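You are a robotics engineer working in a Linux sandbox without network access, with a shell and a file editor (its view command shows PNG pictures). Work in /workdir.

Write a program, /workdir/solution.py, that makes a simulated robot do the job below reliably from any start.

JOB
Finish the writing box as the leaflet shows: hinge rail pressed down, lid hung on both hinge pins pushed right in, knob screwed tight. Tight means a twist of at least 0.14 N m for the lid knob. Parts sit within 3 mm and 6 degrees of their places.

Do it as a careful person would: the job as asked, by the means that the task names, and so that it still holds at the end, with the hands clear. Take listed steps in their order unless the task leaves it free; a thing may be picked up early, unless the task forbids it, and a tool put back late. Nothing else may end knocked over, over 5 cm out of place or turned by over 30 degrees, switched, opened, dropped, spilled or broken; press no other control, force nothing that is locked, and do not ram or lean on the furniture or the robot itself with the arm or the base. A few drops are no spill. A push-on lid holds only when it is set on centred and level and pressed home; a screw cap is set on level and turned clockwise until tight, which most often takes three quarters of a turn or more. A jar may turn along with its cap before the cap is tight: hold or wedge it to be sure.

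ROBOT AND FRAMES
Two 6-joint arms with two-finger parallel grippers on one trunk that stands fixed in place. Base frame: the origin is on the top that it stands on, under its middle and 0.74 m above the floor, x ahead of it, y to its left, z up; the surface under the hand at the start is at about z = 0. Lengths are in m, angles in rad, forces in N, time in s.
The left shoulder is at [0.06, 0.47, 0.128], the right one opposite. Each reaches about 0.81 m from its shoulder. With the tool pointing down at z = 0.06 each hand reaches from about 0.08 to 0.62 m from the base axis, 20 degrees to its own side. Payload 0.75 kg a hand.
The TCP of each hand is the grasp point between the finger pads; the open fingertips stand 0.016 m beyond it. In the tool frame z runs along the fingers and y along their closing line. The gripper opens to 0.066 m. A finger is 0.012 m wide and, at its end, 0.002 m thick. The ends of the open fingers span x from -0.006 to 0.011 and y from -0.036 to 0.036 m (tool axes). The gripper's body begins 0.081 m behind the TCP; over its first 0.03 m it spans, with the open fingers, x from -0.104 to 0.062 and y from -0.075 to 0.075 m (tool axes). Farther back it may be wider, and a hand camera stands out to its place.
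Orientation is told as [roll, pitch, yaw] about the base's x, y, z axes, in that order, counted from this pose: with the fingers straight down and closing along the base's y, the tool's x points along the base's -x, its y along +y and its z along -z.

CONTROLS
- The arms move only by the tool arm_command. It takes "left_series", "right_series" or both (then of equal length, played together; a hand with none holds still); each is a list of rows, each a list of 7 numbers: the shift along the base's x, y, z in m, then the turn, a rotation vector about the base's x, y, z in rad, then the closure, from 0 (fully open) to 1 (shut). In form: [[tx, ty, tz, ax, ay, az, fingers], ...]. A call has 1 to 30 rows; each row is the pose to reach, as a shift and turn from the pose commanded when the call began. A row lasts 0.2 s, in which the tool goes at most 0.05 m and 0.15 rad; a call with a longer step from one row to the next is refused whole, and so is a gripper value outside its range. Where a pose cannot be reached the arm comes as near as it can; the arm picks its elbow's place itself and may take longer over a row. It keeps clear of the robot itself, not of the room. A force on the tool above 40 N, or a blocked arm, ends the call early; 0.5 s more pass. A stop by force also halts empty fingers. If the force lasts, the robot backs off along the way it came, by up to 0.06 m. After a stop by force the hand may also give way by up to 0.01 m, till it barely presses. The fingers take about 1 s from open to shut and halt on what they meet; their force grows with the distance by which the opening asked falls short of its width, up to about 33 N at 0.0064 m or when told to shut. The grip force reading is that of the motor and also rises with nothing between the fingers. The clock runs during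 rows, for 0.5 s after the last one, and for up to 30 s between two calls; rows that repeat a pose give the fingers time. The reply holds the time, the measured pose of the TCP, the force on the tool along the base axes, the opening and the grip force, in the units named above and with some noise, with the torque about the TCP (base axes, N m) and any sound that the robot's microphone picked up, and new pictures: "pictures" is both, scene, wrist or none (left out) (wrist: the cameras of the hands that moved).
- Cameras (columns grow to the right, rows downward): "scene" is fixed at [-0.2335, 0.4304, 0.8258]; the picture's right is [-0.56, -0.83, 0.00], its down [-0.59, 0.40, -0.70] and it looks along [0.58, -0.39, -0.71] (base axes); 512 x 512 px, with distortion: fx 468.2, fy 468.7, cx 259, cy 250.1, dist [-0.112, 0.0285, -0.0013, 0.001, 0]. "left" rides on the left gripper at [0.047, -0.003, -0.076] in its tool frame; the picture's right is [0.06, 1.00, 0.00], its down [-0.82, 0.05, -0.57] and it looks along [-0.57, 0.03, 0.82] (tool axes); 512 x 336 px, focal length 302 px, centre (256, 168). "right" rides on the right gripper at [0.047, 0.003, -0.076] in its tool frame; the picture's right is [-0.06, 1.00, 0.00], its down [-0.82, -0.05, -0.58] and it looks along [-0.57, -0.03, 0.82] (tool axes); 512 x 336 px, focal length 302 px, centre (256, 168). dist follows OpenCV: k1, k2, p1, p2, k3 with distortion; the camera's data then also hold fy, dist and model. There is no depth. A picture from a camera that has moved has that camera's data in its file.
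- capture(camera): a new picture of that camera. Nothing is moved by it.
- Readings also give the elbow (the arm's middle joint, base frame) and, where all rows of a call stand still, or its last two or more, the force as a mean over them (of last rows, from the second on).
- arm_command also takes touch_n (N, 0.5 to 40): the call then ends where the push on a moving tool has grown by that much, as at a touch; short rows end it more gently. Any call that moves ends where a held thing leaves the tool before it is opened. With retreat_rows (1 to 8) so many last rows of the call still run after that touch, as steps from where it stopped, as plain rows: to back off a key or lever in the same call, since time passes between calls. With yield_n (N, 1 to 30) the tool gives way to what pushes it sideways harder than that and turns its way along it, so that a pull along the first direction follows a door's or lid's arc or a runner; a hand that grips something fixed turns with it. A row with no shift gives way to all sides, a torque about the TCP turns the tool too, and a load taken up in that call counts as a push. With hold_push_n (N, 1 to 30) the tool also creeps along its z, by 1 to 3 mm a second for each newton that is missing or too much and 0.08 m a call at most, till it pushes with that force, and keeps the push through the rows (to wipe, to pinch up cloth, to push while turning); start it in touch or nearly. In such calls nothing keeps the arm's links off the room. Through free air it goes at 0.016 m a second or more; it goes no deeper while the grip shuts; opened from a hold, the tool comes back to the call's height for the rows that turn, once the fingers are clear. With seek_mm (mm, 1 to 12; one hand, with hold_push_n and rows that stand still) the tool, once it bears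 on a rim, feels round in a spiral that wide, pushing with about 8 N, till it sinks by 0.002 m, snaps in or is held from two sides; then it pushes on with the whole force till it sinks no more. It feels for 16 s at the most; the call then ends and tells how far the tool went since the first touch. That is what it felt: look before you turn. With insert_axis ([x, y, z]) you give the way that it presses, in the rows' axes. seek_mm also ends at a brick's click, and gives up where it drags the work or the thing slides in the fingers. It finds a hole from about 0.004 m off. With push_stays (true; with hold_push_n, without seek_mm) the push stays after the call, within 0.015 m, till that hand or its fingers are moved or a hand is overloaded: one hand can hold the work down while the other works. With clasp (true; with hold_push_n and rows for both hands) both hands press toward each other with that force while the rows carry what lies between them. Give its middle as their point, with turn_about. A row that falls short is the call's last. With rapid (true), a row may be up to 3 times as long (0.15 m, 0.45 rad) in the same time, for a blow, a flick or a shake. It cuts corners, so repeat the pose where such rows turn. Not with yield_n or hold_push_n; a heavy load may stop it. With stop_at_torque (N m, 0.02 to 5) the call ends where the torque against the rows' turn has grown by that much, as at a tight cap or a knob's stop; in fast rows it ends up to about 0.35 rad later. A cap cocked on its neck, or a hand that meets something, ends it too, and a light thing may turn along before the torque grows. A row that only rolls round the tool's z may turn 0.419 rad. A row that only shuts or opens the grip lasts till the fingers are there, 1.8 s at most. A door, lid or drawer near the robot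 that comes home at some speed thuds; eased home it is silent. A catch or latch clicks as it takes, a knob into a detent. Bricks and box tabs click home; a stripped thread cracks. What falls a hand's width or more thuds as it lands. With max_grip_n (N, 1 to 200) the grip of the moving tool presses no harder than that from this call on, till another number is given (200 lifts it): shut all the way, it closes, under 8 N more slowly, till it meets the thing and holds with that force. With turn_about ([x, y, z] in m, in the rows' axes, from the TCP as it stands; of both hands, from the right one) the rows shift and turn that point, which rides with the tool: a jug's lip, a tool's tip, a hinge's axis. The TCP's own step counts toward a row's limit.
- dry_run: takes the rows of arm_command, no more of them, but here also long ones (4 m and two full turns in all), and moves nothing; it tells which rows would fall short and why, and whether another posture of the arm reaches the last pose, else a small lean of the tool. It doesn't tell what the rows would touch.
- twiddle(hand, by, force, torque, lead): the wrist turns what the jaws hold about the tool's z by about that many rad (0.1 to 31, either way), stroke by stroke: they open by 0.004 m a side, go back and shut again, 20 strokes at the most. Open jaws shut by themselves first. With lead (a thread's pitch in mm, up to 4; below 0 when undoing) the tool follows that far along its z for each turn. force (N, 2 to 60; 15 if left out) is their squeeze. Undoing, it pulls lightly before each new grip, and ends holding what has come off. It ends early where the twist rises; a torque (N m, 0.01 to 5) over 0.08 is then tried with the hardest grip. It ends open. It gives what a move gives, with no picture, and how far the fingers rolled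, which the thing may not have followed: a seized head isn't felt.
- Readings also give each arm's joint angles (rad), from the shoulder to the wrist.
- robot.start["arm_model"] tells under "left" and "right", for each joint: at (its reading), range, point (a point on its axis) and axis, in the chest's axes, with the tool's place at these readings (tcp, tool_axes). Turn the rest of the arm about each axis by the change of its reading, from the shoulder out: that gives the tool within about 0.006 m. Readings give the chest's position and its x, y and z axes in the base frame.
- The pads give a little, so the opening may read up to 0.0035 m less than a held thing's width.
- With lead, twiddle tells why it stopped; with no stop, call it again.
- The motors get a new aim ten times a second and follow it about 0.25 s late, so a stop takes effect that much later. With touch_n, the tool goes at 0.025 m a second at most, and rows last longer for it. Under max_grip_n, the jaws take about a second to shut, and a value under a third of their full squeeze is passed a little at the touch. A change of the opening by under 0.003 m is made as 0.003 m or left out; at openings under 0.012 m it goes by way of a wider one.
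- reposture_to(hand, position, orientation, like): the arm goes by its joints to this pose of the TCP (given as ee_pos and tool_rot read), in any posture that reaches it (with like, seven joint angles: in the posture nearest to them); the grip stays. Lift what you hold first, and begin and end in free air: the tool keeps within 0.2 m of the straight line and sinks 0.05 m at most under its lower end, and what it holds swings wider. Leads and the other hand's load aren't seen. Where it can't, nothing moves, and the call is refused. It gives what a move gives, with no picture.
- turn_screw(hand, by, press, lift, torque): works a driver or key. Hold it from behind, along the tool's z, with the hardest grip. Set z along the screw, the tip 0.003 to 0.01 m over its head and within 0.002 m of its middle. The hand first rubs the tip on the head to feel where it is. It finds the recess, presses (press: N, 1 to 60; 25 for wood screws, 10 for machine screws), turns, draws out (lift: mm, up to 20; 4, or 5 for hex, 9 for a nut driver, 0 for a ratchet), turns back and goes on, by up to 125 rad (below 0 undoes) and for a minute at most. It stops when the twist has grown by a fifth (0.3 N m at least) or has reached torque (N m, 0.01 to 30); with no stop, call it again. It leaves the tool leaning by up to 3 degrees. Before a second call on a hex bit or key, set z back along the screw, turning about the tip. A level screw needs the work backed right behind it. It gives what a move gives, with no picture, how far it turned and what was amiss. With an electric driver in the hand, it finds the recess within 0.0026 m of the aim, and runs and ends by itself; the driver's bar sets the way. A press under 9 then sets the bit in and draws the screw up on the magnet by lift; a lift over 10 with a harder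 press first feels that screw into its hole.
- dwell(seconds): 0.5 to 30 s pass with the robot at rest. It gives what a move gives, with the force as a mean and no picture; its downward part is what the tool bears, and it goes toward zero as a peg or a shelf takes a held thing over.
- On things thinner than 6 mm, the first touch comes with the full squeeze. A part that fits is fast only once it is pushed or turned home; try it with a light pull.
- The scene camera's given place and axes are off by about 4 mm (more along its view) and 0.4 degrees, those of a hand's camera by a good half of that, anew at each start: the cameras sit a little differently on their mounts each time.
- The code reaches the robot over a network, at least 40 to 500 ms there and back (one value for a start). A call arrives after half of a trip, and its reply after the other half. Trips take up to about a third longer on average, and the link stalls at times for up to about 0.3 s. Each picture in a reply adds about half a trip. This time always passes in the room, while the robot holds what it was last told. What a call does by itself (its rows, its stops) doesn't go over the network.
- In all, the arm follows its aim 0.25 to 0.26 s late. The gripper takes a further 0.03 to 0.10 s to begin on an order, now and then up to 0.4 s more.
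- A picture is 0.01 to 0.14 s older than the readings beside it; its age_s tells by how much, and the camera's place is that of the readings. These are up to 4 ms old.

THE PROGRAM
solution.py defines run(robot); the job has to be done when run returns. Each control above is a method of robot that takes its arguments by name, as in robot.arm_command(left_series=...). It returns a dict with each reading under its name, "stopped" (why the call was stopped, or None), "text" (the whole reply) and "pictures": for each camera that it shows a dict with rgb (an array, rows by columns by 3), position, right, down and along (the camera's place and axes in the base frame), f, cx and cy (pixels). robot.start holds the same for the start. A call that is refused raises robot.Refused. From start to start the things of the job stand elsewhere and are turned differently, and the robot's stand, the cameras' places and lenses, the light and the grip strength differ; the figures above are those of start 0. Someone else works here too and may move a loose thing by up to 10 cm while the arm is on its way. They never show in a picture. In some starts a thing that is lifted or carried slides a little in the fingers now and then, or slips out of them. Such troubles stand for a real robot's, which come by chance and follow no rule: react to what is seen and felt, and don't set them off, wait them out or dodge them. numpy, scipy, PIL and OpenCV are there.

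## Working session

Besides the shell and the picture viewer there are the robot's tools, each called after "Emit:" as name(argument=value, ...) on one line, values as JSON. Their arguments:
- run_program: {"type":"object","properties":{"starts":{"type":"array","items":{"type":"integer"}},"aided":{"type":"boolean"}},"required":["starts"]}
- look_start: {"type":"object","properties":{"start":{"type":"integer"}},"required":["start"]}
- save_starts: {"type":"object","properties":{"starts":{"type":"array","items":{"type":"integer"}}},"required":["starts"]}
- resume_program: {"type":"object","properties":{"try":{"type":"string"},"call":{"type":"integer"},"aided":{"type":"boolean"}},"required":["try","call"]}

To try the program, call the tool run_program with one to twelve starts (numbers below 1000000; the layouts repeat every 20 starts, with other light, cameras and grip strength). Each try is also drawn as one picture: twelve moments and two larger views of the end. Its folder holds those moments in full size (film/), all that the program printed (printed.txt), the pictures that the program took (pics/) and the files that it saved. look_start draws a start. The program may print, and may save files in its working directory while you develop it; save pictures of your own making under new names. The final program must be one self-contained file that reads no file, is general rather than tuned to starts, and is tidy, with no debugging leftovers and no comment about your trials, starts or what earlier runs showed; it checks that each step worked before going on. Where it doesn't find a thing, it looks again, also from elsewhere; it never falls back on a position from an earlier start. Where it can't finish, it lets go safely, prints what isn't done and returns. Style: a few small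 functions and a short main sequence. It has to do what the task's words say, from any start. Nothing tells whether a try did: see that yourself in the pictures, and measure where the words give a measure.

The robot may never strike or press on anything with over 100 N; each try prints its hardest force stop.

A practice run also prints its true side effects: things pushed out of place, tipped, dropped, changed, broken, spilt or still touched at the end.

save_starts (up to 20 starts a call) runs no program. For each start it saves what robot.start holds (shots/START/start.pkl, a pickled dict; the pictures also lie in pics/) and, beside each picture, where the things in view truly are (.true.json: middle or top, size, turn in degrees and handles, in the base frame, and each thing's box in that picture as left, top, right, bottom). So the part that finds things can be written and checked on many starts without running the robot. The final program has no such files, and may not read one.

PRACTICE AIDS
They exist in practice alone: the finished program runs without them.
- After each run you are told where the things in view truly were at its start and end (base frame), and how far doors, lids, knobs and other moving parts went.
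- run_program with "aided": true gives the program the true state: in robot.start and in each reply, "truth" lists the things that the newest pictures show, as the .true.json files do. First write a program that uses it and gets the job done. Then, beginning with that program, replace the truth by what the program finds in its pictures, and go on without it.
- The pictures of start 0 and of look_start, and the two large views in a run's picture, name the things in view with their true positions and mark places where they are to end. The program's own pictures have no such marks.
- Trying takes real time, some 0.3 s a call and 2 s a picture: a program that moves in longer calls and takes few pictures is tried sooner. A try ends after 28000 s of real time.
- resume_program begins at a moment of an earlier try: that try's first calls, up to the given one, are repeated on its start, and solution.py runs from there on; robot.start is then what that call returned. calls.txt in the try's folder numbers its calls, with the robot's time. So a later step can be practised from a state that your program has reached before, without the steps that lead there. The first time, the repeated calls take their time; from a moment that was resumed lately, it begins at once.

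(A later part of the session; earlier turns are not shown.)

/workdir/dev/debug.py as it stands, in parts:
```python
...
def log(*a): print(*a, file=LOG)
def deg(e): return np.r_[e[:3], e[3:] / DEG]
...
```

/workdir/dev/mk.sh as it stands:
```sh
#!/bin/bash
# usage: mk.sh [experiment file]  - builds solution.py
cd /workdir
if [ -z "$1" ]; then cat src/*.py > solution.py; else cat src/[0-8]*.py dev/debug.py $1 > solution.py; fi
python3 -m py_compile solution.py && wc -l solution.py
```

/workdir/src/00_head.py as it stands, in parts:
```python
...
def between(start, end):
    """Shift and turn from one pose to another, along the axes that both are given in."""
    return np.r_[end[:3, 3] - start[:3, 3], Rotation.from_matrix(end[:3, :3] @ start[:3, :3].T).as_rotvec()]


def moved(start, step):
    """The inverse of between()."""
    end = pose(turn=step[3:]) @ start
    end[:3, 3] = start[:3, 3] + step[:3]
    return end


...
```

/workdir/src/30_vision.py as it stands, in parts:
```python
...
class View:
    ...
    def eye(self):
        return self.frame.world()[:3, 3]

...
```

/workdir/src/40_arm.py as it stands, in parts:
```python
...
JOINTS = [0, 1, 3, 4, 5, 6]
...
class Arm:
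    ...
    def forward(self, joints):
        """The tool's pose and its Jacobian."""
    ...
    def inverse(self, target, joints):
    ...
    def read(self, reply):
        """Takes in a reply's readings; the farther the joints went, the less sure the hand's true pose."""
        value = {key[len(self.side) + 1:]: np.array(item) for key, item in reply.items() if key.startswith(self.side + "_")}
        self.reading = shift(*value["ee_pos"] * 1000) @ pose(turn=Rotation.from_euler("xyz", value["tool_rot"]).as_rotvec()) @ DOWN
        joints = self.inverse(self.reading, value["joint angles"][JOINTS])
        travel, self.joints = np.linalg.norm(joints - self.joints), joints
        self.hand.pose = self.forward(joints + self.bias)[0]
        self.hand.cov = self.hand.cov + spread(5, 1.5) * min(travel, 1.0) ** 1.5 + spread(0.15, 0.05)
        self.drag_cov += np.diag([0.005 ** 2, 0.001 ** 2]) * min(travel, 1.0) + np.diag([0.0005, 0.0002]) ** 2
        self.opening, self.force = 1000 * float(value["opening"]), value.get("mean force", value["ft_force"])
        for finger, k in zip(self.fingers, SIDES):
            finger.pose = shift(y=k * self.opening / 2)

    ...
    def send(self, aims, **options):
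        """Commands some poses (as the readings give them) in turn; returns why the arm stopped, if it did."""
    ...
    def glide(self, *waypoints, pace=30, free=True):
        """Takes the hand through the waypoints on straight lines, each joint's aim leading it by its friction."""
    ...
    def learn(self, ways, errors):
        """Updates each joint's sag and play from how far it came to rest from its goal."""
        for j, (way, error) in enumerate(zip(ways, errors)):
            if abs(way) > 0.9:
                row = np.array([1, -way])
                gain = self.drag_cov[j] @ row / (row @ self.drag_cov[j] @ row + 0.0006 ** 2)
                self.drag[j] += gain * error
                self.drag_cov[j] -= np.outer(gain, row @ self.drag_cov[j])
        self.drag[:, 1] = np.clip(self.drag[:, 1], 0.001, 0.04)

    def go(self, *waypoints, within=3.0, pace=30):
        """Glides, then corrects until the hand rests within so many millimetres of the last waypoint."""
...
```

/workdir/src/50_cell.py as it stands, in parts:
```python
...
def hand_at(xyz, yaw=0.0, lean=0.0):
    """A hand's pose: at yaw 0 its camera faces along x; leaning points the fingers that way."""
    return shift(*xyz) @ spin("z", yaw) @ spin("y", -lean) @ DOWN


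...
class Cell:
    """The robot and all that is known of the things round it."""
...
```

```bash
cd /workdir; cat > dev/e2.py <<'EOF'
def run(robot):
    cell = Cell(robot); arm = cell.left
    T = hand_at((275, 100, 150), 0, 0)
    arm.go(T, pace=45); data = []
    def rec(tag):
        r = cell.reply
        qc = arm.inverse(arm.aim, arm.joints)
        data.append((tag, qc, arm.joints, np.array(r["left_joint angles"])[JOINTS], arm.reading, arm.aim, r["clock"]))
        q0 = data[0][1]
        log(tag, r["clock"], "cmd", (qc - q0) * 1000, "raw", (data[-1][3] - q0) * 1000, "ik", (arm.joints - q0) * 1000, deg(between(data[0][5], arm.reading)))
    np.set_printoptions(precision=1)
    rec("start")
    for i in range(4): arm.send([arm.aim] * 3); rec("still")
    q = arm.inverse(arm.aim, arm.joints)
    for s in [1] * 14 + [-1] * 20:
        q = q + s * np.array([1, 2, 1.5, 1, 1, 1]) / 1000
        arm.send([arm.forward(q)[0]] * 3); rec("joint")
    for i in range(6):
        for s in (1, -1):
            arm.send([arm.forward(q + s * 0.03)[0]] * 4); rec("big")
    for i in range(4):
        for s in (1, -1):
            arm.send([arm.forward(q + s * np.array([4, 12, 6, 3, 3, 2.5]) / 1000)[0]] * 3 + [arm.forward(q)[0]]); rec("lead")
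    pickle.dump(data, open("data.pkl", "wb"))
EOF
dev/mk.sh dev/e2.py
```

```text
770 solution.py
```

Emit:
run_program(starts=[1], aided=true)

```text
start 1: the program crashed; ended at 65 s after 42 calls; force stops 0; side effects: none; picture: runs/009_start1/film.png
truly, at the start (base frame, m): box partition middle [0.255, 0.3, 0.039], turned -90.0 degrees; box lid middle [0.274, -0.24, 0.037], turned -90.0 degrees; pen rest middle [0.41, 0.312, 0.031], turned -90.0 degrees; hinge pin middle [0.35, 0.209, 0.033], turned 0.0 degrees; hinge pin middle [0.41, 0.199, 0.033], turned 180.0 degrees; hinge rail middle [0.402, -0.24, 0.037], turned -90.0 degrees; lid knob middle [0.273, 0.261, 0.027], turned -175.0 degrees
truly, at the end (base frame, m): box partition middle [0.255, 0.3, 0.039], turned -90.0 degrees; box lid middle [0.274, -0.24, 0.037], turned -90.0 degrees; pen rest middle [0.41, 0.312, 0.031], turned -90.0 degrees; hinge pin middle [0.35, 0.209, 0.033], turned 0.0 degrees; hinge pin middle [0.41, 0.199, 0.033], turned 180.0 degrees; hinge rail middle [0.402, -0.24, 0.037], turned -90.0 degrees; lid knob middle [0.273, 0.261, 0.027], turned -175.0 degrees; plywood writing box middle [0.275, 0.01, 0.044], turned -90.0 degrees; hinged box board middle [0.32, 0.01, 0.018], turned -90.0 degrees; writing box leaflet middle [0.608, -0.032, 0.133], turned -90.0 degrees
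Traceback (most recent call last):
  File "solution.py", line 766, in run
    arm.send([arm.forward(q + s * 0.03)[0]] * 4); rec("big")
    ~~~~~~~~^^^^^^^^^^^^^^^^^^^^^^^^^^^^^^^^^^^^
  File "solution.py", line 551, in send
    reply = self.cell.call("arm_command", **{self.side + "_series": rows}, **options)
  File "solution.py", line 714, in call
    reply = self.reply = _call(self, control, **arguments)
                         ~~~~~^^^^^^^^^^^^^^^^^^^^^^^^^^^^
  File "solution.py", line 622, in call
    reply = getattr(self.robot, control)(**arguments)
Refused: row 1 steps farther than a row can; nothing moved
```

```bash
cd /workdir; cat runs/009_start1/log.txt | cut -c1-220
```

```text
start 5.3 cmd [0. 0. 0. 0. 0. 0.] raw [ 3.5  3.2 11.5 -8.  -2.9  8. ] ik [ 5.2  2.4 10.8 -8.1 -2.   8.1] [-1.7  1.6 -4.2  0.8 -0.1  0.1]
still 6.8 cmd [ 0. -0.  0.  0. -0.  0.] raw [ 3.5  3.2 11.5 -8.  -2.9  8. ] ik [ 5.2  2.5 11.1 -8.1 -2.3  8.1] [-1.7  1.6 -4.3  0.8 -0.1  0.1]
still 8.3 cmd [ 0. -0.  0.  0.  0.  0.] raw [ 5.5  1.2 11.5 -8.  -3.9  8. ] ik [ 5.3  2.  11.7 -8.1 -2.5  8.2] [-1.8  1.7 -4.3  0.8 -0.1  0.1]
still 9.8 cmd [ 0. -0.  0.  0. -0.  0.] raw [ 5.5  1.2 13.5 -8.  -3.9  8. ] ik [ 5.3  2.1 12.  -8.1 -2.8  8.2] [-1.8  1.7 -4.4  0.8 -0.1  0.1]
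still 11.3 cmd [0. 0. 0. 0. 0. 0.] raw [ 5.5  1.2 13.5 -8.  -3.9  8. ] ik [ 5.2  1.8 12.4 -8.1 -3.   8.1] [-1.8  1.8 -4.4  0.8 -0.1  0.1]
joint 12.8 cmd [1.  2.  1.5 1.  1.  1. ] raw [ 5.5  1.2 13.5 -8.  -3.9  8. ] ik [ 5.4  1.7 12.9 -8.1 -3.3  8.3] [-1.9  1.8 -4.5  0.8 -0.1  0.1]
joint 14.3 cmd [2. 4. 3. 2. 2. 2.] raw [ 5.5  1.2 13.5 -6.  -2.9  8. ] ik [ 5.4  1.  14.5 -5.4 -2.8  7.8] [-2.6  2.  -4.7  0.8  0.1  0.1]
joint 15.8 cmd [3.  6.  4.5 3.  3.  3. ] raw [ 5.5  1.2 15.5 -6.  -3.9  8. ] ik [ 6.   1.6 15.4 -6.4 -2.5  8.6] [-2.8  2.2 -5.2  0.9  0.1  0.1]
joint 17.3 cmd [4. 8. 6. 4. 4. 4.] raw [ 5.5  1.2 17.5 -3.  -3.9  8. ] ik [ 5.   1.6 17.4 -2.8 -4.8  8. ] [-3.1  2.1 -5.8  0.8  0.3  0.1]
joint 18.8 cmd [ 5.  10.   7.5  5.   5.   5. ] raw [ 5.5  6.2 17.5 -3.   3.1  8. ] ik [ 6.4  6.6 18.4 -3.5  2.6 10.4] [-4.3  3.3 -8.2  1.5  0.6  0.2]
joint 20.3 cmd [ 6. 12.  9.  6.  6.  6.] raw [ 6.5  8.2 17.5 -3.   3.1 10. ] ik [ 7.6  6.4 19.3 -3.5  1.9 11.7] [-4.8  3.1 -8.4  1.5  0.6  0.2]
joint 21.9 cmd [ 7.  14.  10.5  7.   7.   7. ] raw [ 8.5  8.2 20.5 -3.  -0.9 12. ] ik [ 8.9  7.6 21.2 -3.5 -1.3 12.9] [-5.2  2.7 -9.5  1.5  0.6  0.2]
joint 23.4 cmd [ 8. 16. 12.  8.  8.  8.] raw [ 8.5 10.2 22.5  3.   1.1 12. ] ik [ 9.6 10.3 22.3  3.5  1.2 13.2] [ -7.    2.5 -10.9   1.6   1.1   0.2]
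joint 24.9 cmd [ 9.  18.  13.5  9.   9.   9. ] raw [ 8.5 10.2 24.5  3.   1.1 12. ] ik [ 9.3 10.5 23.7  3.3  1.8 12.9] [ -7.1   3.  -11.4   1.7   1.2   0.2]
joint 26.4 cmd [10. 20. 15. 10. 10. 10.] raw [10.5 15.2 24.5  3.   6.1 15. ] ik [10.7 15.8 23.7  4.2  7.3 14.1] [ -8.3   3.5 -13.6   2.2   1.5   0.2]
joint 27.9 cmd [11.  22.  16.5 11.  11.  11. ] raw [12.5 15.2 25.5  3.   6.1 15. ] ik [11.5 15.9 25.2  4.2  5.7 14.8] [ -8.6   3.4 -14.1   2.2   1.5   0.2]
joint 29.4 cmd [12. 24. 18. 12. 12. 12.] raw [13.5 19.2 27.5  3.   8.1 19. ] ik [13.1 18.5 26.3  3.5  9.5 18.4] [ -9.6   4.  -15.5   2.6   1.7   0.3]
joint 30.9 cmd [13.  26.  19.5 13.  13.  13. ] raw [13.5 19.2 27.5  3.   8.1 20. ] ik [13.7 18.3 27.7  3.5  8.3 19. ] [ -9.9   4.  -15.8   2.6   1.7   0.3]
joint 32.4 cmd [14. 28. 21. 14. 14. 14.] raw [13.5 20.2 29.5  8.   8.1 20. ] ik [14.  18.7 28.8  8.6  8.3 20.3] [-11.    3.7 -16.3   2.5   2.    0.4]
joint 33.9 cmd [13.  26.  19.5 13.  13.  13. ] raw [13.5 20.2 29.5  8.   8.1 19. ] ik [14.3 20.  30.1  7.5  7.6 18.7] [-11.    3.9 -17.2   2.7   2.    0.3]
joint 35.4 cmd [12. 24. 18. 12. 12. 12.] raw [13.5 22.2 29.5  6.   8.1 17. ] ik [14.7 20.9 29.1  6.9  8.5 17.2] [-11.    3.8 -17.3   2.7   2.    0.2]
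joint 36.9 cmd [11.  22.  16.5 11.  11.  11. ] raw [13.5 22.2 29.5  6.   8.1 17. ] ik [14.8 21.3 28.9  6.9  8.4 17.3] [-11.    3.7 -17.4   2.7   2.    0.2]
joint 38.4 cmd [10. 20. 15. 10. 10. 10.] raw [13.5 22.2 29.5  6.   3.1 17. ] ik [15.3 21.2 28.8  6.3  3.5 18. ] [-10.6   2.8 -17.4   2.5   1.8   0.2]
joint 39.9 cmd [ 9.  18.  13.5  9.   9.   9. ] raw [13.5 22.2 29.5  6.   3.1 17. ] ik [15.2 21.6 27.9  6.3  4.  17.9] [-10.5   2.7 -17.3   2.5   1.8   0.2]
joint 41.4 cmd [ 8. 16. 12.  8.  8.  8.] raw [13.5 22.2 27.5  6.   3.1 15. ] ik [14.9 21.4 27.8  6.2  4.3 15.7] [-10.4   2.8 -17.2   2.5   1.8   0.1]
joint 42.9 cmd [ 7.  14.  10.5  7.   7.   7. ] raw [12.5 20.2 27.5  3.   1.1 15. ] ik [13.9 20.8 29.   2.6  1.8 15.4] [ -9.3   3.2 -17.3   2.5   1.6   0.1]
joint 44.4 cmd [ 6. 12.  9.  6.  6.  6.] raw [12.5 20.2 27.5  3.   1.1 15. ] ik [13.7 19.9 28.6  2.7  0.9 15.2] [ -9.1   3.  -16.8   2.4   1.5   0.1]
joint 45.9 cmd [ 5.  10.   7.5  5.   5.   5. ] raw [12.5 20.2 25.5 -1.   1.1 15. ] ik [13.6 19.9 26.4 -0.9  1.1 13.9] [ -8.2   2.9 -16.2   2.4   1.3   0. ]
joint 47.4 cmd [4. 8. 6. 4. 4. 4.] raw [10.5 20.2 20.5 -1.   3.1 10. ] ik [11.2 20.1 21.2 -0.8  1.6 10.5] [ -6.7   2.3 -14.8   2.2   1.2  -0. ]
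joint 49.0 cmd [3.  6.  4.5 3.  3.  3. ] raw [ 6.5 20.2 18.5 -4.   3.1  6. ] ik [ 7.5 19.1 19.7 -3.   1.9  7.3] [ -4.8   3.  -13.9   2.1   1.   -0. ]
joint 50.5 cmd [2. 4. 3. 2. 2. 2.] raw [ 6.5 19.2 18.5 -4.   1.1  6. ] ik [ 7.6 18.3 19.3 -3.8  0.2  7.6] [ -4.5   2.7 -13.5   2.    0.9  -0. ]
joint 52.1 cmd [1.  2.  1.5 1.  1.  1. ] raw [ 6.5 19.2 17.5 -4.  -5.9  5. ] ik [ 8.  17.7 18.8 -3.7 -6.7  6.1] [ -3.9   1.3 -13.1   1.6   0.7  -0.1]
joint 53.6 cmd [ 0. -0.  0. -0. -0.  0.] raw [ 6.5 17.2 17.5 -4.  -5.9  5. ] ik [ 7.6 17.8 17.3 -3.8 -5.3  5.7] [ -3.7   1.3 -12.7   1.6   0.7  -0.1]
joint 55.1 cmd [-1.  -2.  -1.5 -1.  -1.  -1. ] raw [ 6.5 15.2 17.5 -4.  -3.9  3. ] ik [ 7.8 15.3 16.8 -4.7 -2.8  4. ] [ -3.8   1.7 -11.5   1.6   0.6  -0.3]
joint 56.6 cmd [-2. -4. -3. -2. -2. -2.] raw [ 5.5 15.2 17.5 -4.  -3.9  1. ] ik [ 5.4 15.3 16.2 -3.7 -3.9  1.4] [ -2.9   1.8 -11.3   1.5   0.6  -0.3]
joint 58.1 cmd [-3.  -6.  -4.5 -3.  -3.  -3. ] raw [ 3.5 13.2 13.5 -4.  -3.9 -2. ] ik [ 3.5 12.1 14.4 -4.7 -5.2 -1.2] [-1.7  1.7 -9.4  1.2  0.4 -0.3]
joint 59.6 cmd [-4. -8. -6. -4. -4. -4.] raw [ 1.5  3.2 11.5 -8.  -9.9  1. ] ik [ 2.8  3.2 13.5 -7.8 -9.9  1.7] [-0.4  1.3 -5.3  0.6 -0.2 -0.1]
joint 61.1 cmd [ -5.  -10.   -7.5  -5.   -5.   -5. ] raw [ 1.5  3.2  6.5 -8.  -2.9 -1. ] ik [ 2.   2.8  8.2 -7.7 -4.3 -1.2] [-0.   1.3 -3.6  0.6 -0.2 -0.3]
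joint 62.7 cmd [ -6. -12.  -9.  -6.  -6.  -6.] raw [  1.5   3.2   6.5 -16.   -5.9  -1. ] ik [  2.4   2.1   7.3 -16.1  -6.3  -0.3] [ 1.6  1.5 -3.   0.6 -0.7 -0.3]
big 64.4 cmd [24. 18. 21. 24. 24. 24.] raw [27.5 10.2 32.5 13.  16.1 29. ] ik [28.1 10.2 34.  12.5 15.7 29.6] [-18.3   3.  -14.1   2.7   2.3   0.2]
```

```bash
cd /workdir; cat > dev/e2.py <<'EOF'
def run(robot):
    cell = Cell(robot); arm = cell.left
    T = hand_at((275, 100, 150), 0, 0)
    arm.go(T, pace=45); data = []
    np.set_printoptions(precision=1)
    for ax, big, small in [(3, .08, .0015), (5, .05, .0015), (0, 20, .2), (2, 20, .2)]:
        e = np.eye(6)[ax]
        arm.send([moved(arm.aim, e * big)] * 3)
        q0 = arm.joints; c0 = arm.inverse(arm.aim, q0); R0 = arm.reading
        for i in range(20):
            arm.send([moved(arm.aim, e * small)] * 2)
            d = between(R0, arm.reading); d[3:] *= 1000
            log(ax, i, "cmd", (arm.inverse(arm.aim, q0) - c0) * 1000, "ik", (arm.joints - q0) * 1000, d)
        arm.go(T)
EOF
dev/mk.sh dev/e2.py
```

```text
760 solution.py
```

Emit:
run_program(starts=[1], aided=true)

```text
start 1: the program ran to its end; ended at 126 s after 91 calls; force stops 0; side effects: none; picture: runs/010_start1/film.png
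truly, at the start (base frame, m): box partition middle [0.255, 0.3, 0.039], turned -90.0 degrees; box lid middle [0.274, -0.24, 0.037], turned -90.0 degrees; pen rest middle [0.41, 0.312, 0.031], turned -90.0 degrees; hinge pin middle [0.35, 0.209, 0.033], turned 0.0 degrees; hinge pin middle [0.41, 0.199, 0.033], turned 180.0 degrees; hinge rail middle [0.402, -0.24, 0.037], turned -90.0 degrees; lid knob middle [0.273, 0.261, 0.027], turned -175.0 degrees
truly, at the end (base frame, m): box partition middle [0.255, 0.3, 0.039], turned -90.0 degrees; box lid middle [0.274, -0.24, 0.037], turned -90.0 degrees; pen rest middle [0.41, 0.312, 0.031], turned -90.0 degrees; hinge pin middle [0.35, 0.209, 0.033], turned 0.0 degrees; hinge pin middle [0.41, 0.199, 0.033], turned 180.0 degrees; hinge rail middle [0.402, -0.24, 0.037], turned -90.0 degrees; lid knob middle [0.273, 0.261, 0.027], turned -175.0 degrees; plywood writing box middle [0.275, 0.01, 0.044], turned -90.0 degrees; hinged box board middle [0.32, 0.01, 0.018], turned -90.0 degrees; writing box leaflet middle [0.608, -0.032, 0.133], turned -90.0 degrees
```

```bash
cd /workdir; cat runs/010_start1/log.txt | cut -c1-220
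```

```text
3 0 cmd [ 0.3  0.9 -1.3 -0.7  1.7  0.4] ik [ 0.2  0.5 -1.1  0.   0.6  0.2] [ 0.  -0.2  0.1  0.   0.   0. ]
3 1 cmd [ 0.7  1.8 -2.6 -1.4  3.4  0.8] ik [  0.3   9.2 -13.2  -0.8  13.8  -0.1] [ 0.4 -0.6  0.   9.   4.   0. ]
3 2 cmd [ 1.   2.7 -3.9 -2.1  5.1  1.1] ik [  0.2   9.6 -14.1  -0.8  14.4  -0.2] [ 0.5 -0.7  0.1  9.   4.   0. ]
3 3 cmd [ 1.3  3.6 -5.1 -2.8  6.8  1.5] ik [  0.3   9.8 -14.8  -0.8  14.8  -0.1] [ 0.5 -0.8  0.2  9.   4.   0. ]
3 4 cmd [ 1.7  4.5 -6.4 -3.6  8.5  1.9] ik [  2.8   9.8 -14.6  -6.7  13.7   5.4] [ 0.7 -0.9  0.2 11.  -1.9  2.1]
3 5 cmd [ 2.   5.5 -7.7 -4.3 10.2  2.2] ik [  2.9   9.9 -15.2  -6.9  14.1   3.5] [ 0.7 -1.   0.3 11.  -1.9  0.1]
3 6 cmd [ 2.3  6.4 -9.  -5.  11.9  2.6] ik [  3.   10.2 -15.7  -6.8  14.2   3.6] [ 0.7 -1.1  0.3 11.  -1.9  0.1]
3 7 cmd [  2.6   7.3 -10.3  -5.7  13.6   3. ] ik [  2.7  12.6 -18.5  -7.3  21.3   0.1] [ 0.6 -0.4  0.2 17.   1.1 -2.9]
3 8 cmd [  3.    8.2 -11.6  -6.4  15.3   3.3] ik [  2.6  13.  -19.4  -7.3  21.8  -0. ] [ 0.7 -0.5  0.3 17.   1.1 -2.9]
3 9 cmd [  3.3   9.1 -12.8  -7.1  17.    3.7] ik [  2.8  13.6 -20.3  -7.3  22.1   0.2] [ 0.7 -0.7  0.3 17.   1.1 -2.9]
3 10 cmd [  3.6  10.  -14.1  -7.8  18.7   4. ] ik [  2.7  14.  -21.3  -7.3  22.6   0. ] [ 0.8 -0.8  0.4 17.   1.1 -2.9]
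3 11 cmd [  4.   10.9 -15.4  -8.5  20.4   4.4] ik [  3.   18.4 -28.1  -8.8  32.3   2.1] [ 0.9 -0.6  0.6 24.   3.1 -0.9]
3 12 cmd [  4.3  11.8 -16.7  -9.2  22.1   4.7] ik [  3.   19.1 -29.6  -8.7  33.    2.1] [ 1.  -0.8  0.7 24.   3.1 -0.9]
3 13 cmd [  4.6  12.8 -18.   -9.9  23.8   5.1] ik [  3.1  19.4 -30.   -8.7  33.1   2.2] [ 1.  -0.9  0.7 24.   3.1 -0.9]
3 14 cmd [  4.9  13.7 -19.3 -10.6  25.5   5.4] ik [  3.2  19.7 -30.7  -8.7  33.6   2.3] [ 1.  -1.   0.8 24.   3.1 -0.9]
3 15 cmd [  5.3  14.6 -20.6 -11.3  27.2   5.8] ik [  3.2  20.1 -31.3  -8.9  33.7   0.3] [ 1.1 -1.1  0.8 24.   3.1 -2.9]
3 16 cmd [  5.6  15.5 -21.9 -12.   28.9   6.1] ik [  3.2  19.9 -32.1  -8.9  34.6   0.3] [ 1.1 -1.1  1.1 24.   3.1 -2.9]
3 17 cmd [  5.9  16.4 -23.1 -12.7  30.6   6.5] ik [  5.6  24.2 -38.5 -13.6  44.5   5.9] [ 0.9 -0.9  1.3 33.   2.2  0.1]
3 18 cmd [  6.2  17.4 -24.4 -13.4  32.3   6.8] ik [  5.5  24.6 -39.2 -13.6  44.7   5.8] [ 1.  -1.   1.3 33.   2.2  0.1]
3 19 cmd [  6.6  18.3 -25.7 -14.1  34.    7.2] ik [  5.6  24.9 -39.9 -13.6  45.2   5.9] [ 1.  -1.1  1.4 33.   2.2  0.1]
5 0 cmd [ 0.  -0.   0.  -0.  -0.   1.5] ik [-0.1 -0.3  0.2  0.   0.2 -0.1] [0.  0.1 0.1 0.  0.  0. ]
5 1 cmd [ 0.  -0.   0.  -0.1 -0.   3. ] ik [-0.3 -0.2 -0.3  0.   0.6 -0.3] [0.1 0.1 0.2 0.  0.  0. ]
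5 2 cmd [ 0.  -0.   0.  -0.1 -0.   4.6] ik [-1.2 -1.1  0.9  1.8 -1.1  3.5] [ 0.1  0.1  0.2 -2.   0.9  5. ]
5 3 cmd [ 0.1 -0.   0.  -0.1 -0.   6.1] ik [-1.2 -1.2  0.7  1.8 -0.8  3.5] [ 0.1  0.1  0.3 -2.   0.9  5. ]
5 4 cmd [ 0.1 -0.   0.  -0.1 -0.   7.6] ik [-1.3 -1.5  0.9  1.8 -0.6  3.4] [ 0.1  0.2  0.4 -2.   0.9  5. ]
5 5 cmd [ 0.1 -0.   0.  -0.2 -0.1  9.1] ik [-1.3 -1.5  0.9  1.8 -0.6  3.4] [ 0.1  0.2  0.4 -2.   0.9  5. ]
5 6 cmd [ 0.1 -0.   0.  -0.2 -0.1 10.6] ik [-0.4 -2.2  1.5  0.  -1.5  4.6] [ 0.1  0.2  0.5 -1.9 -1.1  5. ]
5 7 cmd [ 0.1 -0.   0.1 -0.2 -0.1 12.1] ik [-0.5 -2.4  2.1 -0.  -1.9 11.5] [ 0.1  0.3  0.4 -1.9 -1.1 12. ]
5 8 cmd [ 0.1 -0.   0.1 -0.3 -0.1 13.7] ik [-0.5 -2.4  2.1 -0.  -1.9 11.5] [ 0.1  0.3  0.4 -1.9 -1.1 12. ]
5 9 cmd [ 0.1 -0.   0.1 -0.3 -0.1 15.2] ik [-0.7 -2.8  2.3 -0.  -1.7 11.3] [ 0.1  0.4  0.5 -1.9 -1.1 12. ]
5 10 cmd [ 0.1 -0.1  0.1 -0.3 -0.1 16.7] ik [-0.7 -2.8  2.  -0.  -1.4 11.3] [ 0.1  0.4  0.6 -1.9 -1.1 12. ]
5 11 cmd [ 0.2 -0.1  0.1 -0.3 -0.1 18.2] ik [-0.5 -3.   2.  -0.9  0.6 14.7] [ 0.   0.8  0.7  0.1 -1.  15. ]
5 12 cmd [ 0.2 -0.1  0.1 -0.4 -0.1 19.7] ik [-0.8 -4.   3.  -0.  -1.3 14.2] [ 0.   0.7  0.8 -1.9 -1.1 15. ]
5 13 cmd [ 0.2 -0.1  0.1 -0.4 -0.1 21.3] ik [-1.5 -3.8  2.5  0.8 -2.6 19.4] [ 0.3  0.4  0.9 -3.9 -1.2 21. ]
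5 14 cmd [ 0.2 -0.1  0.1 -0.4 -0.1 22.8] ik [-1.5 -3.8  2.5  0.8 -2.6 19.4] [ 0.3  0.4  0.9 -3.9 -1.2 21. ]
5 15 cmd [ 0.2 -0.1  0.1 -0.5 -0.1 24.3] ik [-0.7 -4.7  3.8 -1.  -3.9 20.4] [ 0.3  0.5  0.9 -3.8 -3.2 21. ]
5 16 cmd [ 0.2 -0.1  0.1 -0.5 -0.2 25.8] ik [-0.7 -4.7  3.8 -1.  -3.9 20.4] [ 0.3  0.5  0.9 -3.8 -3.2 21. ]
5 17 cmd [ 0.2 -0.1  0.1 -0.5 -0.2 27.3] ik [-0.7 -3.8  1.8 -0.1 -0.2 24.3] [ 0.   0.6  1.1 -1.9 -1.1 25. ]
5 18 cmd [ 0.3 -0.1  0.1 -0.6 -0.2 28.8] ik [-0.7 -3.9  1.6 -0.1  0.2 24.3] [ 0.   0.6  1.2 -1.9 -1.1 25. ]
5 19 cmd [ 0.3 -0.1  0.1 -0.6 -0.2 30.4] ik [-0.8 -3.5  0.7 -0.1  0.7 25.2] [ 0.1  0.5  1.3 -1.9 -1.1 26. ]
0 0 cmd [-0.4  0.4 -0.5  0.   0.2 -0.4] ik [-0.1  0.4 -0.9  0.   0.5 -0.1] [ 0.1 -0.1  0.1  0.   0.   0. ]
0 1 cmd [-0.8  0.7 -1.1  0.   0.4 -0.8] ik [-0.   1.2 -1.8  0.   0.6 -2. ] [ 0.2 -0.3  0.  -0.  -0.  -2. ]
0 2 cmd [-1.2  1.1 -1.6  0.   0.5 -1.2] ik [-0.1  1.6 -2.7  0.   1.1 -2.1] [ 0.3 -0.4  0.1 -0.  -0.  -2. ]
0 3 cmd [-1.5  1.5 -2.2  0.   0.7 -1.5] ik [-0.2  2.1 -3.7  0.   1.6 -2.2] [ 0.4 -0.5  0.2 -0.  -0.  -2. ]
0 4 cmd [-1.9  1.9 -2.7  0.   0.9 -1.9] ik [ 0.2  2.2 -3.6  0.   1.4 -1.9] [ 0.3 -0.6  0.1 -0.  -0.  -2. ]
0 5 cmd [-2.3  2.2 -3.3  0.   1.1 -2.3] ik [ 0.1  2.6 -4.5  0.   1.9 -1.9] [ 0.4 -0.7  0.2 -0.  -0.  -2. ]
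0 6 cmd [-2.7  2.6 -3.8  0.   1.3 -2.7] ik [-0.5  2.  -3.5  1.1 -0.1 -0.7] [ 0.5 -0.8  0.2 -2.  -0.  -0. ]
0 7 cmd [-3.1  3.  -4.4  0.1  1.4 -3.1] ik [-0.4  2.2 -4.   1.1  0.  -4.6] [ 0.5 -0.9  0.2 -2.   0.  -4. ]
0 8 cmd [-3.5  3.4 -4.9  0.1  1.6 -3.5] ik [-0.4  2.7 -4.6  1.1  0.2 -4.6] [ 0.6 -1.   0.2 -2.   0.  -4. ]
0 9 cmd [-3.8  3.7 -5.5  0.1  1.8 -3.8] ik [-0.6  2.9 -4.9  1.1  0.3 -2.8] [ 0.7 -1.   0.2 -2.  -0.  -2. ]
0 10 cmd [-4.2  4.1 -6.   0.1  2.  -4.2] ik [-0.7  3.4 -5.6  1.1  0.5 -2.9] [ 0.8 -1.1  0.2 -2.  -0.  -2. ]
0 11 cmd [-4.6  4.5 -6.6  0.1  2.2 -4.6] ik [-0.8  4.4 -6.5  1.1  0.4 -3. ] [ 1.  -1.3  0.  -2.  -0.  -2. ]
0 12 cmd [-5.   4.8 -7.1  0.1  2.3 -5. ] ik [-1.   4.5 -7.   1.1  0.8 -3.2] [ 1.1 -1.3  0.1 -2.  -0.  -2. ]
0 13 cmd [-5.4  5.2 -7.7  0.1  2.5 -5.4] ik [-1.1  5.  -7.9  1.1  1.3 -3.3] [ 1.2 -1.4  0.2 -2.  -0.  -2. ]
0 14 cmd [-5.7  5.6 -8.3  0.1  2.7 -5.7] ik [-3.3  6.3 -9.5  0.6  2.4 -7.4] [ 2.2 -1.   0.1 -1.   0.  -4. ]
0 15 cmd [-6.1  6.  -8.8  0.1  2.9 -6.1] ik [-3.6  6.1 -9.6  1.2  1.8 -7.8] [ 2.3 -1.1  0.2 -2.   0.  -4. ]
0 16 cmd [-6.5  6.3 -9.4  0.1  3.1 -6.5] ik [-3.8  6.3 -9.9  1.2  1.9 -8. ] [ 2.4 -1.1  0.2 -2.   0.  -4. ]
0 17 cmd [-6.9  6.7 -9.9  0.1  3.2 -6.9] ik [ -3.9   6.8 -10.6   1.2   2.2  -8.1] [ 2.5 -1.2  0.2 -2.   0.  -4. ]
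0 18 cmd [ -7.3   7.1 -10.5   0.1   3.4  -7.3] ik [ -3.9   7.3 -11.    1.2   2.1  -6.1] [ 2.6 -1.3  0.1 -2.  -0.  -2. ]
0 19 cmd [ -7.7   7.5 -11.    0.1   3.6  -7.6] ik [ -4.    7.7 -12.    1.2   2.6  -6.2] [ 2.7 -1.4  0.2 -2.  -0.  -2. ]
2 0 cmd [-0.  -0.1 -0.6 -0.   0.6  0. ] ik [-0.5 -0.9 -0.1  1.  -0.8 -0.7] [ 0.1 -0.1  0.4 -2.  -0.   0. ]
2 1 cmd [-0.  -0.1 -1.1 -0.   1.3  0. ] ik [-0.8 -2.5  0.3  1.   0.5 -0.9] [ 0.   0.3  1.  -2.  -0.   0. ]
2 2 cmd [-0.  -0.2 -1.7 -0.   1.9  0. ] ik [-0.8 -2.7 -0.8  1.   1.8 -0.9] [ 0.   0.3  1.4 -2.  -0.   0. ]
2 3 cmd [-0.  -0.3 -2.3 -0.   2.6  0. ] ik [-1.2 -3.7 -0.3  1.   2.3 -1.3] [ 0.   0.6  1.7 -2.  -0.   0. ]
2 4 cmd [-0.  -0.3 -2.9 -0.   3.2  0. ] ik [-1.3 -3.5 -2.4  1.   4.1 -1.4] [ 0.1  0.5  2.2 -2.  -0.   0. ]
2 5 cmd [-0.  -0.4 -3.4 -0.   3.8  0. ] ik [-0.5 -5.9 -0.6 -0.6  1.5  0.6] [ 0.1  0.5  2.7 -4.  -3.   1. ]
2 6 cmd [-0.  -0.5 -4.  -0.   4.5  0. ] ik [-0.6 -5.6 -2.1 -0.6  2.7  0.5] [ 0.2  0.4  3.  -4.  -3.   1. ]
2 7 cmd [-0.  -0.5 -4.6 -0.   5.1  0. ] ik [-0.3 -5.6 -3.3 -0.6  4.   0.8] [ 0.1  0.3  3.4 -4.  -3.   1. ]
2 8 cmd [-0.  -0.6 -5.2 -0.   5.8  0. ] ik [-0.2 -6.3 -3.8 -0.6  5.1  0.9] [ 0.   0.4  3.8 -4.  -3.   1. ]
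2 9 cmd [-0.  -0.7 -5.7 -0.   6.4  0. ] ik [-0.5 -5.8 -5.8 -0.6  6.6  0.6] [ 0.2  0.3  4.2 -4.  -3.   1. ]
2 10 cmd [-0.  -0.7 -6.3 -0.   7.   0.1] ik [-0.4 -6.6 -7.3 -0.6  8.9  0.7] [ 0.1  0.4  5.  -4.  -3.   1. ]
2 11 cmd [-0.  -0.8 -6.9 -0.   7.7  0.1] ik [-0.5 -7.8 -6.9 -0.5  7.5 -0.5] [ 0.2  0.3  5.4 -6.  -4.   0. ]
2 12 cmd [-0.  -0.9 -7.5 -0.   8.3  0.1] ik [-0.3 -7.4 -8.9 -0.5  9.1 -0.2] [ 0.2  0.1  5.8 -6.  -4.   0. ]
2 13 cmd [-0.  -0.9 -8.  -0.   9.   0.1] ik [-0.9 -8.2 -8.7  0.5  8.  -0.9] [ 0.3  0.   6.1 -8.  -4.   0. ]
2 14 cmd [-0.  -1.  -8.6 -0.   9.6  0.1] ik [ -1.2  -7.2 -10.5   0.5   8.8  -1.3] [ 0.6 -0.2  6.2 -8.  -4.   0. ]
2 15 cmd [-0.  -1.1 -9.2 -0.  10.3  0.1] ik [ -0.5  -7.5 -11.1  -1.2   8.6  -0.3] [ 0.7 -0.3  6.5 -8.  -6.   0. ]
2 16 cmd [-0.  -1.1 -9.8 -0.  10.9  0.1] ik [ -0.5  -7.6 -11.6  -1.2   9.3  -0.3] [ 0.7 -0.3  6.7 -8.  -6.   0. ]
2 17 cmd [ -0.   -1.2 -10.4  -0.   11.5   0.1] ik [ -0.9  -9.4 -10.3  -0.7   8.9  -0.8] [ 0.6  0.   7.1 -9.  -6.   0. ]
2 18 cmd [ -0.   -1.2 -10.9  -0.   12.2   0.1] ik [ -0.9  -9.5 -11.2  -0.7   9.9  -0.8] [ 0.6  0.   7.4 -9.  -6.   0. ]
2 19 cmd [ -0.   -1.3 -11.5  -0.   12.8   0.1] ik [ -0.8 -10.1 -11.1  -0.7  10.3  -0.7] [ 0.5  0.1  7.6 -9.  -6.   0. ]
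```

```bash
cd /workdir; cat > dev/e2.py <<'EOF'
def run(robot):
    cell = Cell(robot); arm = cell.left
    T = hand_at((275, 100, 150), 0, 0)
    arm.go(T, pace=45); data = []
    np.set_printoptions(precision=1)
    A = arm.aim; qa = arm.inverse(A, arm.joints)
    for ax, small, n in [(3, 0, 4), (3, .0015, 18), (4, .0015, 14), (0, .2, 14)]:
        e = np.eye(6)[ax]; R0 = None
        for i in range(n):
            aim = moved(A, e * small * i); qc = arm.inverse(aim, qa)
            away = arm.forward(qc + np.array([.02, -.04, .03, .03, .03, .03]))[0]
            arm.send([away] * 2 + [aim] * 3)
            if R0 is None: R0, q0 = arm.reading, arm.joints
            d = between(R0, arm.reading); d[3:] *= 1000
            log(ax, i, "cmd", (qc - qa) * 1000, "ik", (arm.joints - q0) * 1000, d)
EOF
dev/mk.sh dev/e2.py
```

```text
761 solution.py
```

Emit:
run_program(starts=[1], aided=true)

```text
start 1: the program ran to its end; ended at 101 s after 52 calls; force stops 0; side effects: none; picture: runs/011_start1/film.png
truly, at the start (base frame, m): box partition middle [0.255, 0.3, 0.039], turned -90.0 degrees; box lid middle [0.274, -0.24, 0.037], turned -90.0 degrees; pen rest middle [0.41, 0.312, 0.031], turned -90.0 degrees; hinge pin middle [0.35, 0.209, 0.033], turned 0.0 degrees; hinge pin middle [0.41, 0.199, 0.033], turned 180.0 degrees; hinge rail middle [0.402, -0.24, 0.037], turned -90.0 degrees; lid knob middle [0.273, 0.261, 0.027], turned -175.0 degrees
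truly, at the end (base frame, m): box partition middle [0.255, 0.3, 0.039], turned -90.0 degrees; box lid middle [0.274, -0.24, 0.037], turned -90.0 degrees; pen rest middle [0.41, 0.312, 0.031], turned -90.0 degrees; hinge pin middle [0.35, 0.209, 0.033], turned 0.0 degrees; hinge pin middle [0.41, 0.199, 0.033], turned 180.0 degrees; hinge rail middle [0.402, -0.24, 0.037], turned -90.0 degrees; lid knob middle [0.273, 0.261, 0.027], turned -175.0 degrees; plywood writing box middle [0.275, 0.01, 0.044], turned -90.0 degrees; hinged box board middle [0.32, 0.01, 0.018], turned -90.0 degrees; writing box leaflet middle [0.608, -0.032, 0.133], turned -90.0 degrees
```

```bash
cd /workdir; cat runs/011_start1/log.txt | cut -c1-220
```

```text
3 0 cmd [ 0.  0. -0. -0.  0.  0.] ik [0. 0. 0. 0. 0. 0.] [0. 0. 0. 0. 0. 0.]
3 1 cmd [ 0.  0. -0. -0.  0.  0.] ik [ 3.8  2.4 -4.8 -4.2  3.5  4.6] [-0.4 -0.9  0.4  3.  -3.   0. ]
3 2 cmd [ 0.  0. -0. -0.  0.  0.] ik [ 0.4 -0.1 -2.9  1.   1.3  0.3] [-0.1 -0.6  0.9 -2.   0.   0. ]
3 3 cmd [ 0.  0. -0. -0.  0.  0.] ik [ 1.5  0.8 -2.5 -1.3 -0.2 10.8] [ 0.  -0.8  0.4 -1.  -2.   9. ]
3 0 cmd [ 0.  0. -0. -0.  0.  0.] ik [0. 0. 0. 0. 0. 0.] [0. 0. 0. 0. 0. 0.]
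3 1 cmd [ 0.4  0.9 -1.3 -0.8  1.7  0.5] ik [-1.5  0.5 -0.1  2.8 -1.2 -9. ] [ 0.2 -0.2 -0.2 -2.   2.  -7. ]
3 2 cmd [ 0.7  1.7 -2.5 -1.6  3.4  1. ] ik [-1.7  2.1 -1.   1.8 -0.1 -9. ] [ 0.5 -0.1 -0.6 -0.   2.  -7. ]
3 3 cmd [ 1.1  2.6 -3.8 -2.3  5.1  1.5] ik [-0.1  6.4 -6.1  1.5  5.2 -2.4] [ 0.1 -0.7 -0.9  4.   4.  -2. ]
3 4 cmd [ 1.4  3.5 -5.1 -3.1  6.8  1.9] ik [ 0.3  4.5 -3.7 -2.   2.7 -3.4] [ 0.5 -0.3 -0.8  4.   0.  -4. ]
3 5 cmd [ 1.8  4.3 -6.3 -3.9  8.5  2.4] ik [-0.2  6.4 -4.4 -1.2  4.3 -4. ] [ 0.5 -0.2 -1.4  6.   2.  -4. ]
3 6 cmd [ 2.1  5.2 -7.6 -4.6 10.1  2.9] ik [ -1.8   9.7 -10.6   1.   15.3  -6. ] [ 0.4  0.4 -1.  12.   8.1 -4. ]
3 7 cmd [ 2.5  6.1 -8.9 -5.4 11.8  3.4] ik [ -0.1  11.6 -14.4   1.   17.1  -5.3] [ 0.1 -0.5 -0.7 12.   8.1 -5. ]
3 8 cmd [  2.8   6.9 -10.1  -6.2  13.5   3.9] ik [ -1.    7.6 -11.6  -4.6  14.   -4.2] [ 1.3  0.4  0.2 11.   1.1 -4. ]
3 9 cmd [  3.2   7.8 -11.4  -7.   15.2   4.3] ik [ -0.6   9.8 -11.4  -4.6  11.6  -3.8] [ 1.4 -0.1 -0.8 11.   1.1 -4. ]
3 10 cmd [  3.5   8.7 -12.7  -7.7  16.9   4.8] ik [ -0.2  12.  -15.6  -8.   17.5   1.2] [ 1.8  0.2 -0.5 16.   0.1  0.1]
3 11 cmd [  3.9   9.6 -13.9  -8.5  18.6   5.3] ik [ -2.4  16.7 -21.4  -2.9  23.8  -4. ] [ 1.9 -0.1 -0.8 18.   7.1 -2. ]
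3 12 cmd [  4.2  10.4 -15.2  -9.2  20.3   5.7] ik [  1.4  12.7 -15.9  -6.8  21.2   0.5] [ 0.7  0.3 -0.7 19.   3.1 -1.9]
3 13 cmd [  4.6  11.3 -16.5 -10.   22.    6.2] ik [  1.5  13.4 -18.9  -9.6  24.3   1.1] [ 1.2  0.4 -0.1 21.   1.1 -1.9]
3 14 cmd [  4.9  12.2 -17.7 -10.8  23.7   6.7] ik [  2.9  16.2 -22.9 -12.4  28.5   1.9] [ 1.3  0.2 -0.1 25.   0.1 -2.9]
3 15 cmd [  5.3  13.1 -19.  -11.5  25.4   7.1] ik [  2.   17.5 -23.5  -9.8  29.2   0.6] [ 1.2  0.1 -0.5 25.   3.1 -2.9]
3 16 cmd [  5.6  13.9 -20.3 -12.3  27.1   7.6] ik [  5.6  15.2 -18.7 -13.9  27.9   1.9] [ 0.1  0.6 -0.9 28.   0.1 -5.9]
3 17 cmd [  6.   14.8 -21.5 -13.   28.8   8. ] ik [  3.3  20.1 -23.8  -9.5  30.6   0.8] [ 0.6 -0.1 -1.5 28.   5.1 -3.9]
4 0 cmd [ 0.  0. -0. -0.  0.  0.] ik [0. 0. 0. 0. 0. 0.] [0. 0. 0. 0. 0. 0.]
4 1 cmd [-0.6  0.5 -0.7  1.3  1.  -0.8] ik [ 3.8  0.7 -1.3 -4.5  0.4  0.6] [-0.5 -0.6  0.1  2.  -4.  -4. ]
4 2 cmd [-1.2  1.  -1.5  2.6  2.  -1.6] ik [ 1.4 -3.5  3.   0.3 -4.  -2.6] [-0.6 -0.3  0.6 -4.  -2.  -4. ]
4 3 cmd [-1.8  1.5 -2.2  4.   3.  -2.4] ik [-1.3  0.3 -2.8  3.9 -2.2 -4. ] [ 0.4 -1.1  0.7 -6.   1.  -2. ]
4 4 cmd [-2.4  2.  -3.   5.3  4.  -3.3] ik [-0.6  0.9 -3.3  2.5 -1.9 -0. ] [ 0.4 -1.2  0.6 -5.  -0.   1. ]
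4 5 cmd [-3.   2.6 -3.7  6.6  5.  -4.1] ik [-2.8  2.2 -4.1  5.9  1.9 -3.9] [ 0.4 -0.6  0.3 -3.   5.   0. ]
4 6 cmd [-3.6  3.1 -4.4  7.9  6.  -4.9] ik [-0.7  3.8 -4.5  0.9  1.2 -2.8] [ 0.6 -0.8 -0.3 -0.   1.  -2. ]
4 7 cmd [-4.2  3.6 -5.2  9.2  7.  -5.7] ik [-3.1  0.5  0.4  7.2  1.  -5.4] [-0.2  0.2 -0.3 -2.   7.  -1. ]
4 8 cmd [-4.8  4.1 -5.9 10.5  8.  -6.5] ik [-4.2  2.5 -2.6  7.   4.1 -6.4] [ 0.3  0.3 -0.3 -0.   8.  -1. ]
4 9 cmd [-5.4  4.6 -6.7 11.8  9.  -7.3] ik [-2.4  2.8 -3.7  7.   4.9 -2.6] [-0.3 -0.2 -0.1 -0.   8.   1. ]
4 10 cmd [-6.   5.1 -7.4 13.1 10.  -8.1] ik [ 0.4  2.4 -3.1  7.   4.7 -2.8] [-1.4 -0.7 -0.1 -0.   8.  -2. ]
4 11 cmd [-6.6  5.7 -8.1 14.5 11.  -8.9] ik [ -4.4   3.9  -4.5  12.    4.2 -10.5] [-0.2 -0.6 -0.3 -3.  12.  -4. ]
4 12 cmd [-7.2  6.2 -8.9 15.8 12.  -9.7] ik [-5.3  4.  -7.4 12.1  6.8 -4.3] [ 0.2 -0.6  0.5 -3.1 12.   3. ]
4 13 cmd [ -7.8   6.7  -9.6  17.1  13.  -10.5] ik [-4.8  4.6 -7.2 16.6  6.4 -6.6] [-0.7 -1.2  0.2 -5.1 16.   1. ]
0 0 cmd [ 0.  0. -0. -0.  0.  0.] ik [0. 0. 0. 0. 0. 0.] [0. 0. 0. 0. 0. 0.]
0 1 cmd [-0.4  0.3 -0.5  0.   0.2 -0.4] ik [ 2.3 -4.5  5.1 -3.5 -2.6  3. ] [-0.7  0.6  0.4  0.  -4.   0. ]
0 2 cmd [-0.8  0.7 -1.   0.   0.3 -0.8] ik [ 0.5  0.2  1.  -3.8 -6.9 -0.8] [ 1.  -0.7 -0.4 -3.  -6.  -2. ]
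0 3 cmd [-1.2  1.  -1.5  0.   0.5 -1.2] ik [-0.3  2.  -1.9 -3.5 -2.1 -1.7] [ 1.2 -0.4 -0.3  0.  -4.  -2. ]
0 4 cmd [-1.6  1.4 -2.   0.   0.6 -1.6] ik [ 2.9  3.5 -2.4 -6.3 -2.4  1. ] [ 0.6 -1.  -0.8  2.  -6.  -3. ]
0 5 cmd [-2.   1.7 -2.5  0.   0.8 -2. ] ik [-1.9  2.4 -1.1 -0.2 -4.9 -5.9] [ 1.4 -0.7 -0.7 -3.  -2.  -4. ]
0 6 cmd [-2.4  2.  -3.   0.   0.9 -2.4] ik [-1.2  1.5  0.5 -3.  -4.9 -6.7] [ 1.4 -0.2 -0.8 -1.  -4.  -6. ]
0 7 cmd [-2.8  2.4 -3.5  0.   1.1 -2.8] ik [ 1.3  2.6 -3.  -7.2 -1.3 -2.5] [ 1.3 -0.5 -0.2  2.  -7.  -5. ]
0 8 cmd [-3.2  2.7 -4.   0.   1.2 -3.2] ik [-2.7  5.8 -5.7 -4.8 -4.  -1.9] [ 3.  -1.  -0.8 -1.  -6.   0. ]
0 9 cmd [-3.6  3.1 -4.4  0.   1.4 -3.6] ik [-2.5  4.6 -3.2 -7.2 -3.1 -8.2] [ 2.9 -0.1 -1.   2.  -7.  -7. ]
0 10 cmd [-4.   3.4 -4.9  0.1  1.5 -4. ] ik [-3.6  4.  -4.5 -4.3 -4.3 -0.9] [ 3.1 -0.6 -0.4 -2.  -6.   2. ]
0 11 cmd [-4.4  3.8 -5.4  0.1  1.7 -4.4] ik [ -2.1   8.5 -11.2  -4.2  -2.   -9.3] [ 3.2 -2.1 -0.3 -2.  -6.  -8. ]
0 12 cmd [-4.8  4.1 -5.9  0.1  1.9 -4.8] ik [-4.1  7.5 -9.8 -3.5  0.3 -8.5] [ 3.4 -1.  -0.3  0.  -4.  -5. ]
0 13 cmd [-5.2  4.4 -6.4  0.1  2.  -5.2] ik [-1.4  3.4 -3.3 -7.2 -1.9 -5.2] [ 2.4 -0.1 -0.5  2.  -7.  -5. ]
```

```bash
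cd /workdir; python3 - <<'EOF'
s=open('src/40_arm.py').read()
s=s.replace("row @ self.drag_cov[j] @ row + 0.0006 ** 2","row @ self.drag_cov[j] @ row + 0.002 ** 2")
s=s.replace("np.diag([0.005 ** 2, 0.001 ** 2]) * min(travel, 1.0) + np.diag([0.0005, 0.0002]) ** 2","np.diag([0.005 ** 2, 0.001 ** 2]) * min(travel, 1.0) + np.diag([0.0004, 0.0001]) ** 2")
open('src/40_arm.py','w').write(s)
EOF
cat > dev/e2.py <<'EOF'
def run(robot):
    cell = Cell(robot); arm = cell.left
    T = hand_at((275, 100, 150), 0, 0)
    arm.go(T, pace=45); rng = np.random.default_rng(1)
    np.set_printoptions(precision=1)
    for i in range(12):
        T2 = moved(T, np.r_[rng.normal(size=3), rng.normal(size=3) * 0.005] * 8)
        for j in range(6):
            arm.glide(T2); e = between(T2, arm.hand.pose); e[3:] *= 1000
            log(i, j, e, (arm.joints + arm.bias - arm.inverse(T2, arm.joints)) * 1000, arm.drag.T.ravel() * 1000)
    q = arm.inverse(arm.aim, arm.joints) + 0.03; arm.send([arm.forward(q)[0]] * 2); q0 = arm.joints
    for i in range(12):
        arm.send([arm.aim] * 2); log("edge", (arm.joints - q0) * 1000)
EOF
dev/mk.sh dev/e2.py
```

```text
759 solution.py
```

Emit:
run_program(starts=[1], aided=true)

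```text
start 1: the program ran to its end; ended at 161 s after 87 calls; force stops 0; side effects: none; picture: runs/012_start1/film.png
truly, at the start (base frame, m): box partition middle [0.255, 0.3, 0.039], turned -90.0 degrees; box lid middle [0.274, -0.24, 0.037], turned -90.0 degrees; pen rest middle [0.41, 0.312, 0.031], turned -90.0 degrees; hinge pin middle [0.35, 0.209, 0.033], turned 0.0 degrees; hinge pin middle [0.41, 0.199, 0.033], turned 180.0 degrees; hinge rail middle [0.402, -0.24, 0.037], turned -90.0 degrees; lid knob middle [0.273, 0.261, 0.027], turned -175.0 degrees
truly, at the end (base frame, m): box partition middle [0.255, 0.3, 0.039], turned -90.0 degrees; box lid middle [0.274, -0.24, 0.037], turned -90.0 degrees; pen rest middle [0.41, 0.312, 0.031], turned -90.0 degrees; hinge pin middle [0.35, 0.209, 0.033], turned 0.0 degrees; hinge pin middle [0.41, 0.199, 0.033], turned 180.0 degrees; hinge rail middle [0.402, -0.24, 0.037], turned -90.0 degrees; lid knob middle [0.273, 0.261, 0.027], turned -175.0 degrees; plywood writing box middle [0.275, 0.01, 0.044], turned -90.0 degrees; hinged box board middle [0.32, 0.01, 0.018], turned -90.0 degrees; writing box leaflet middle [0.608, -0.032, 0.133], turned -90.0 degrees
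```

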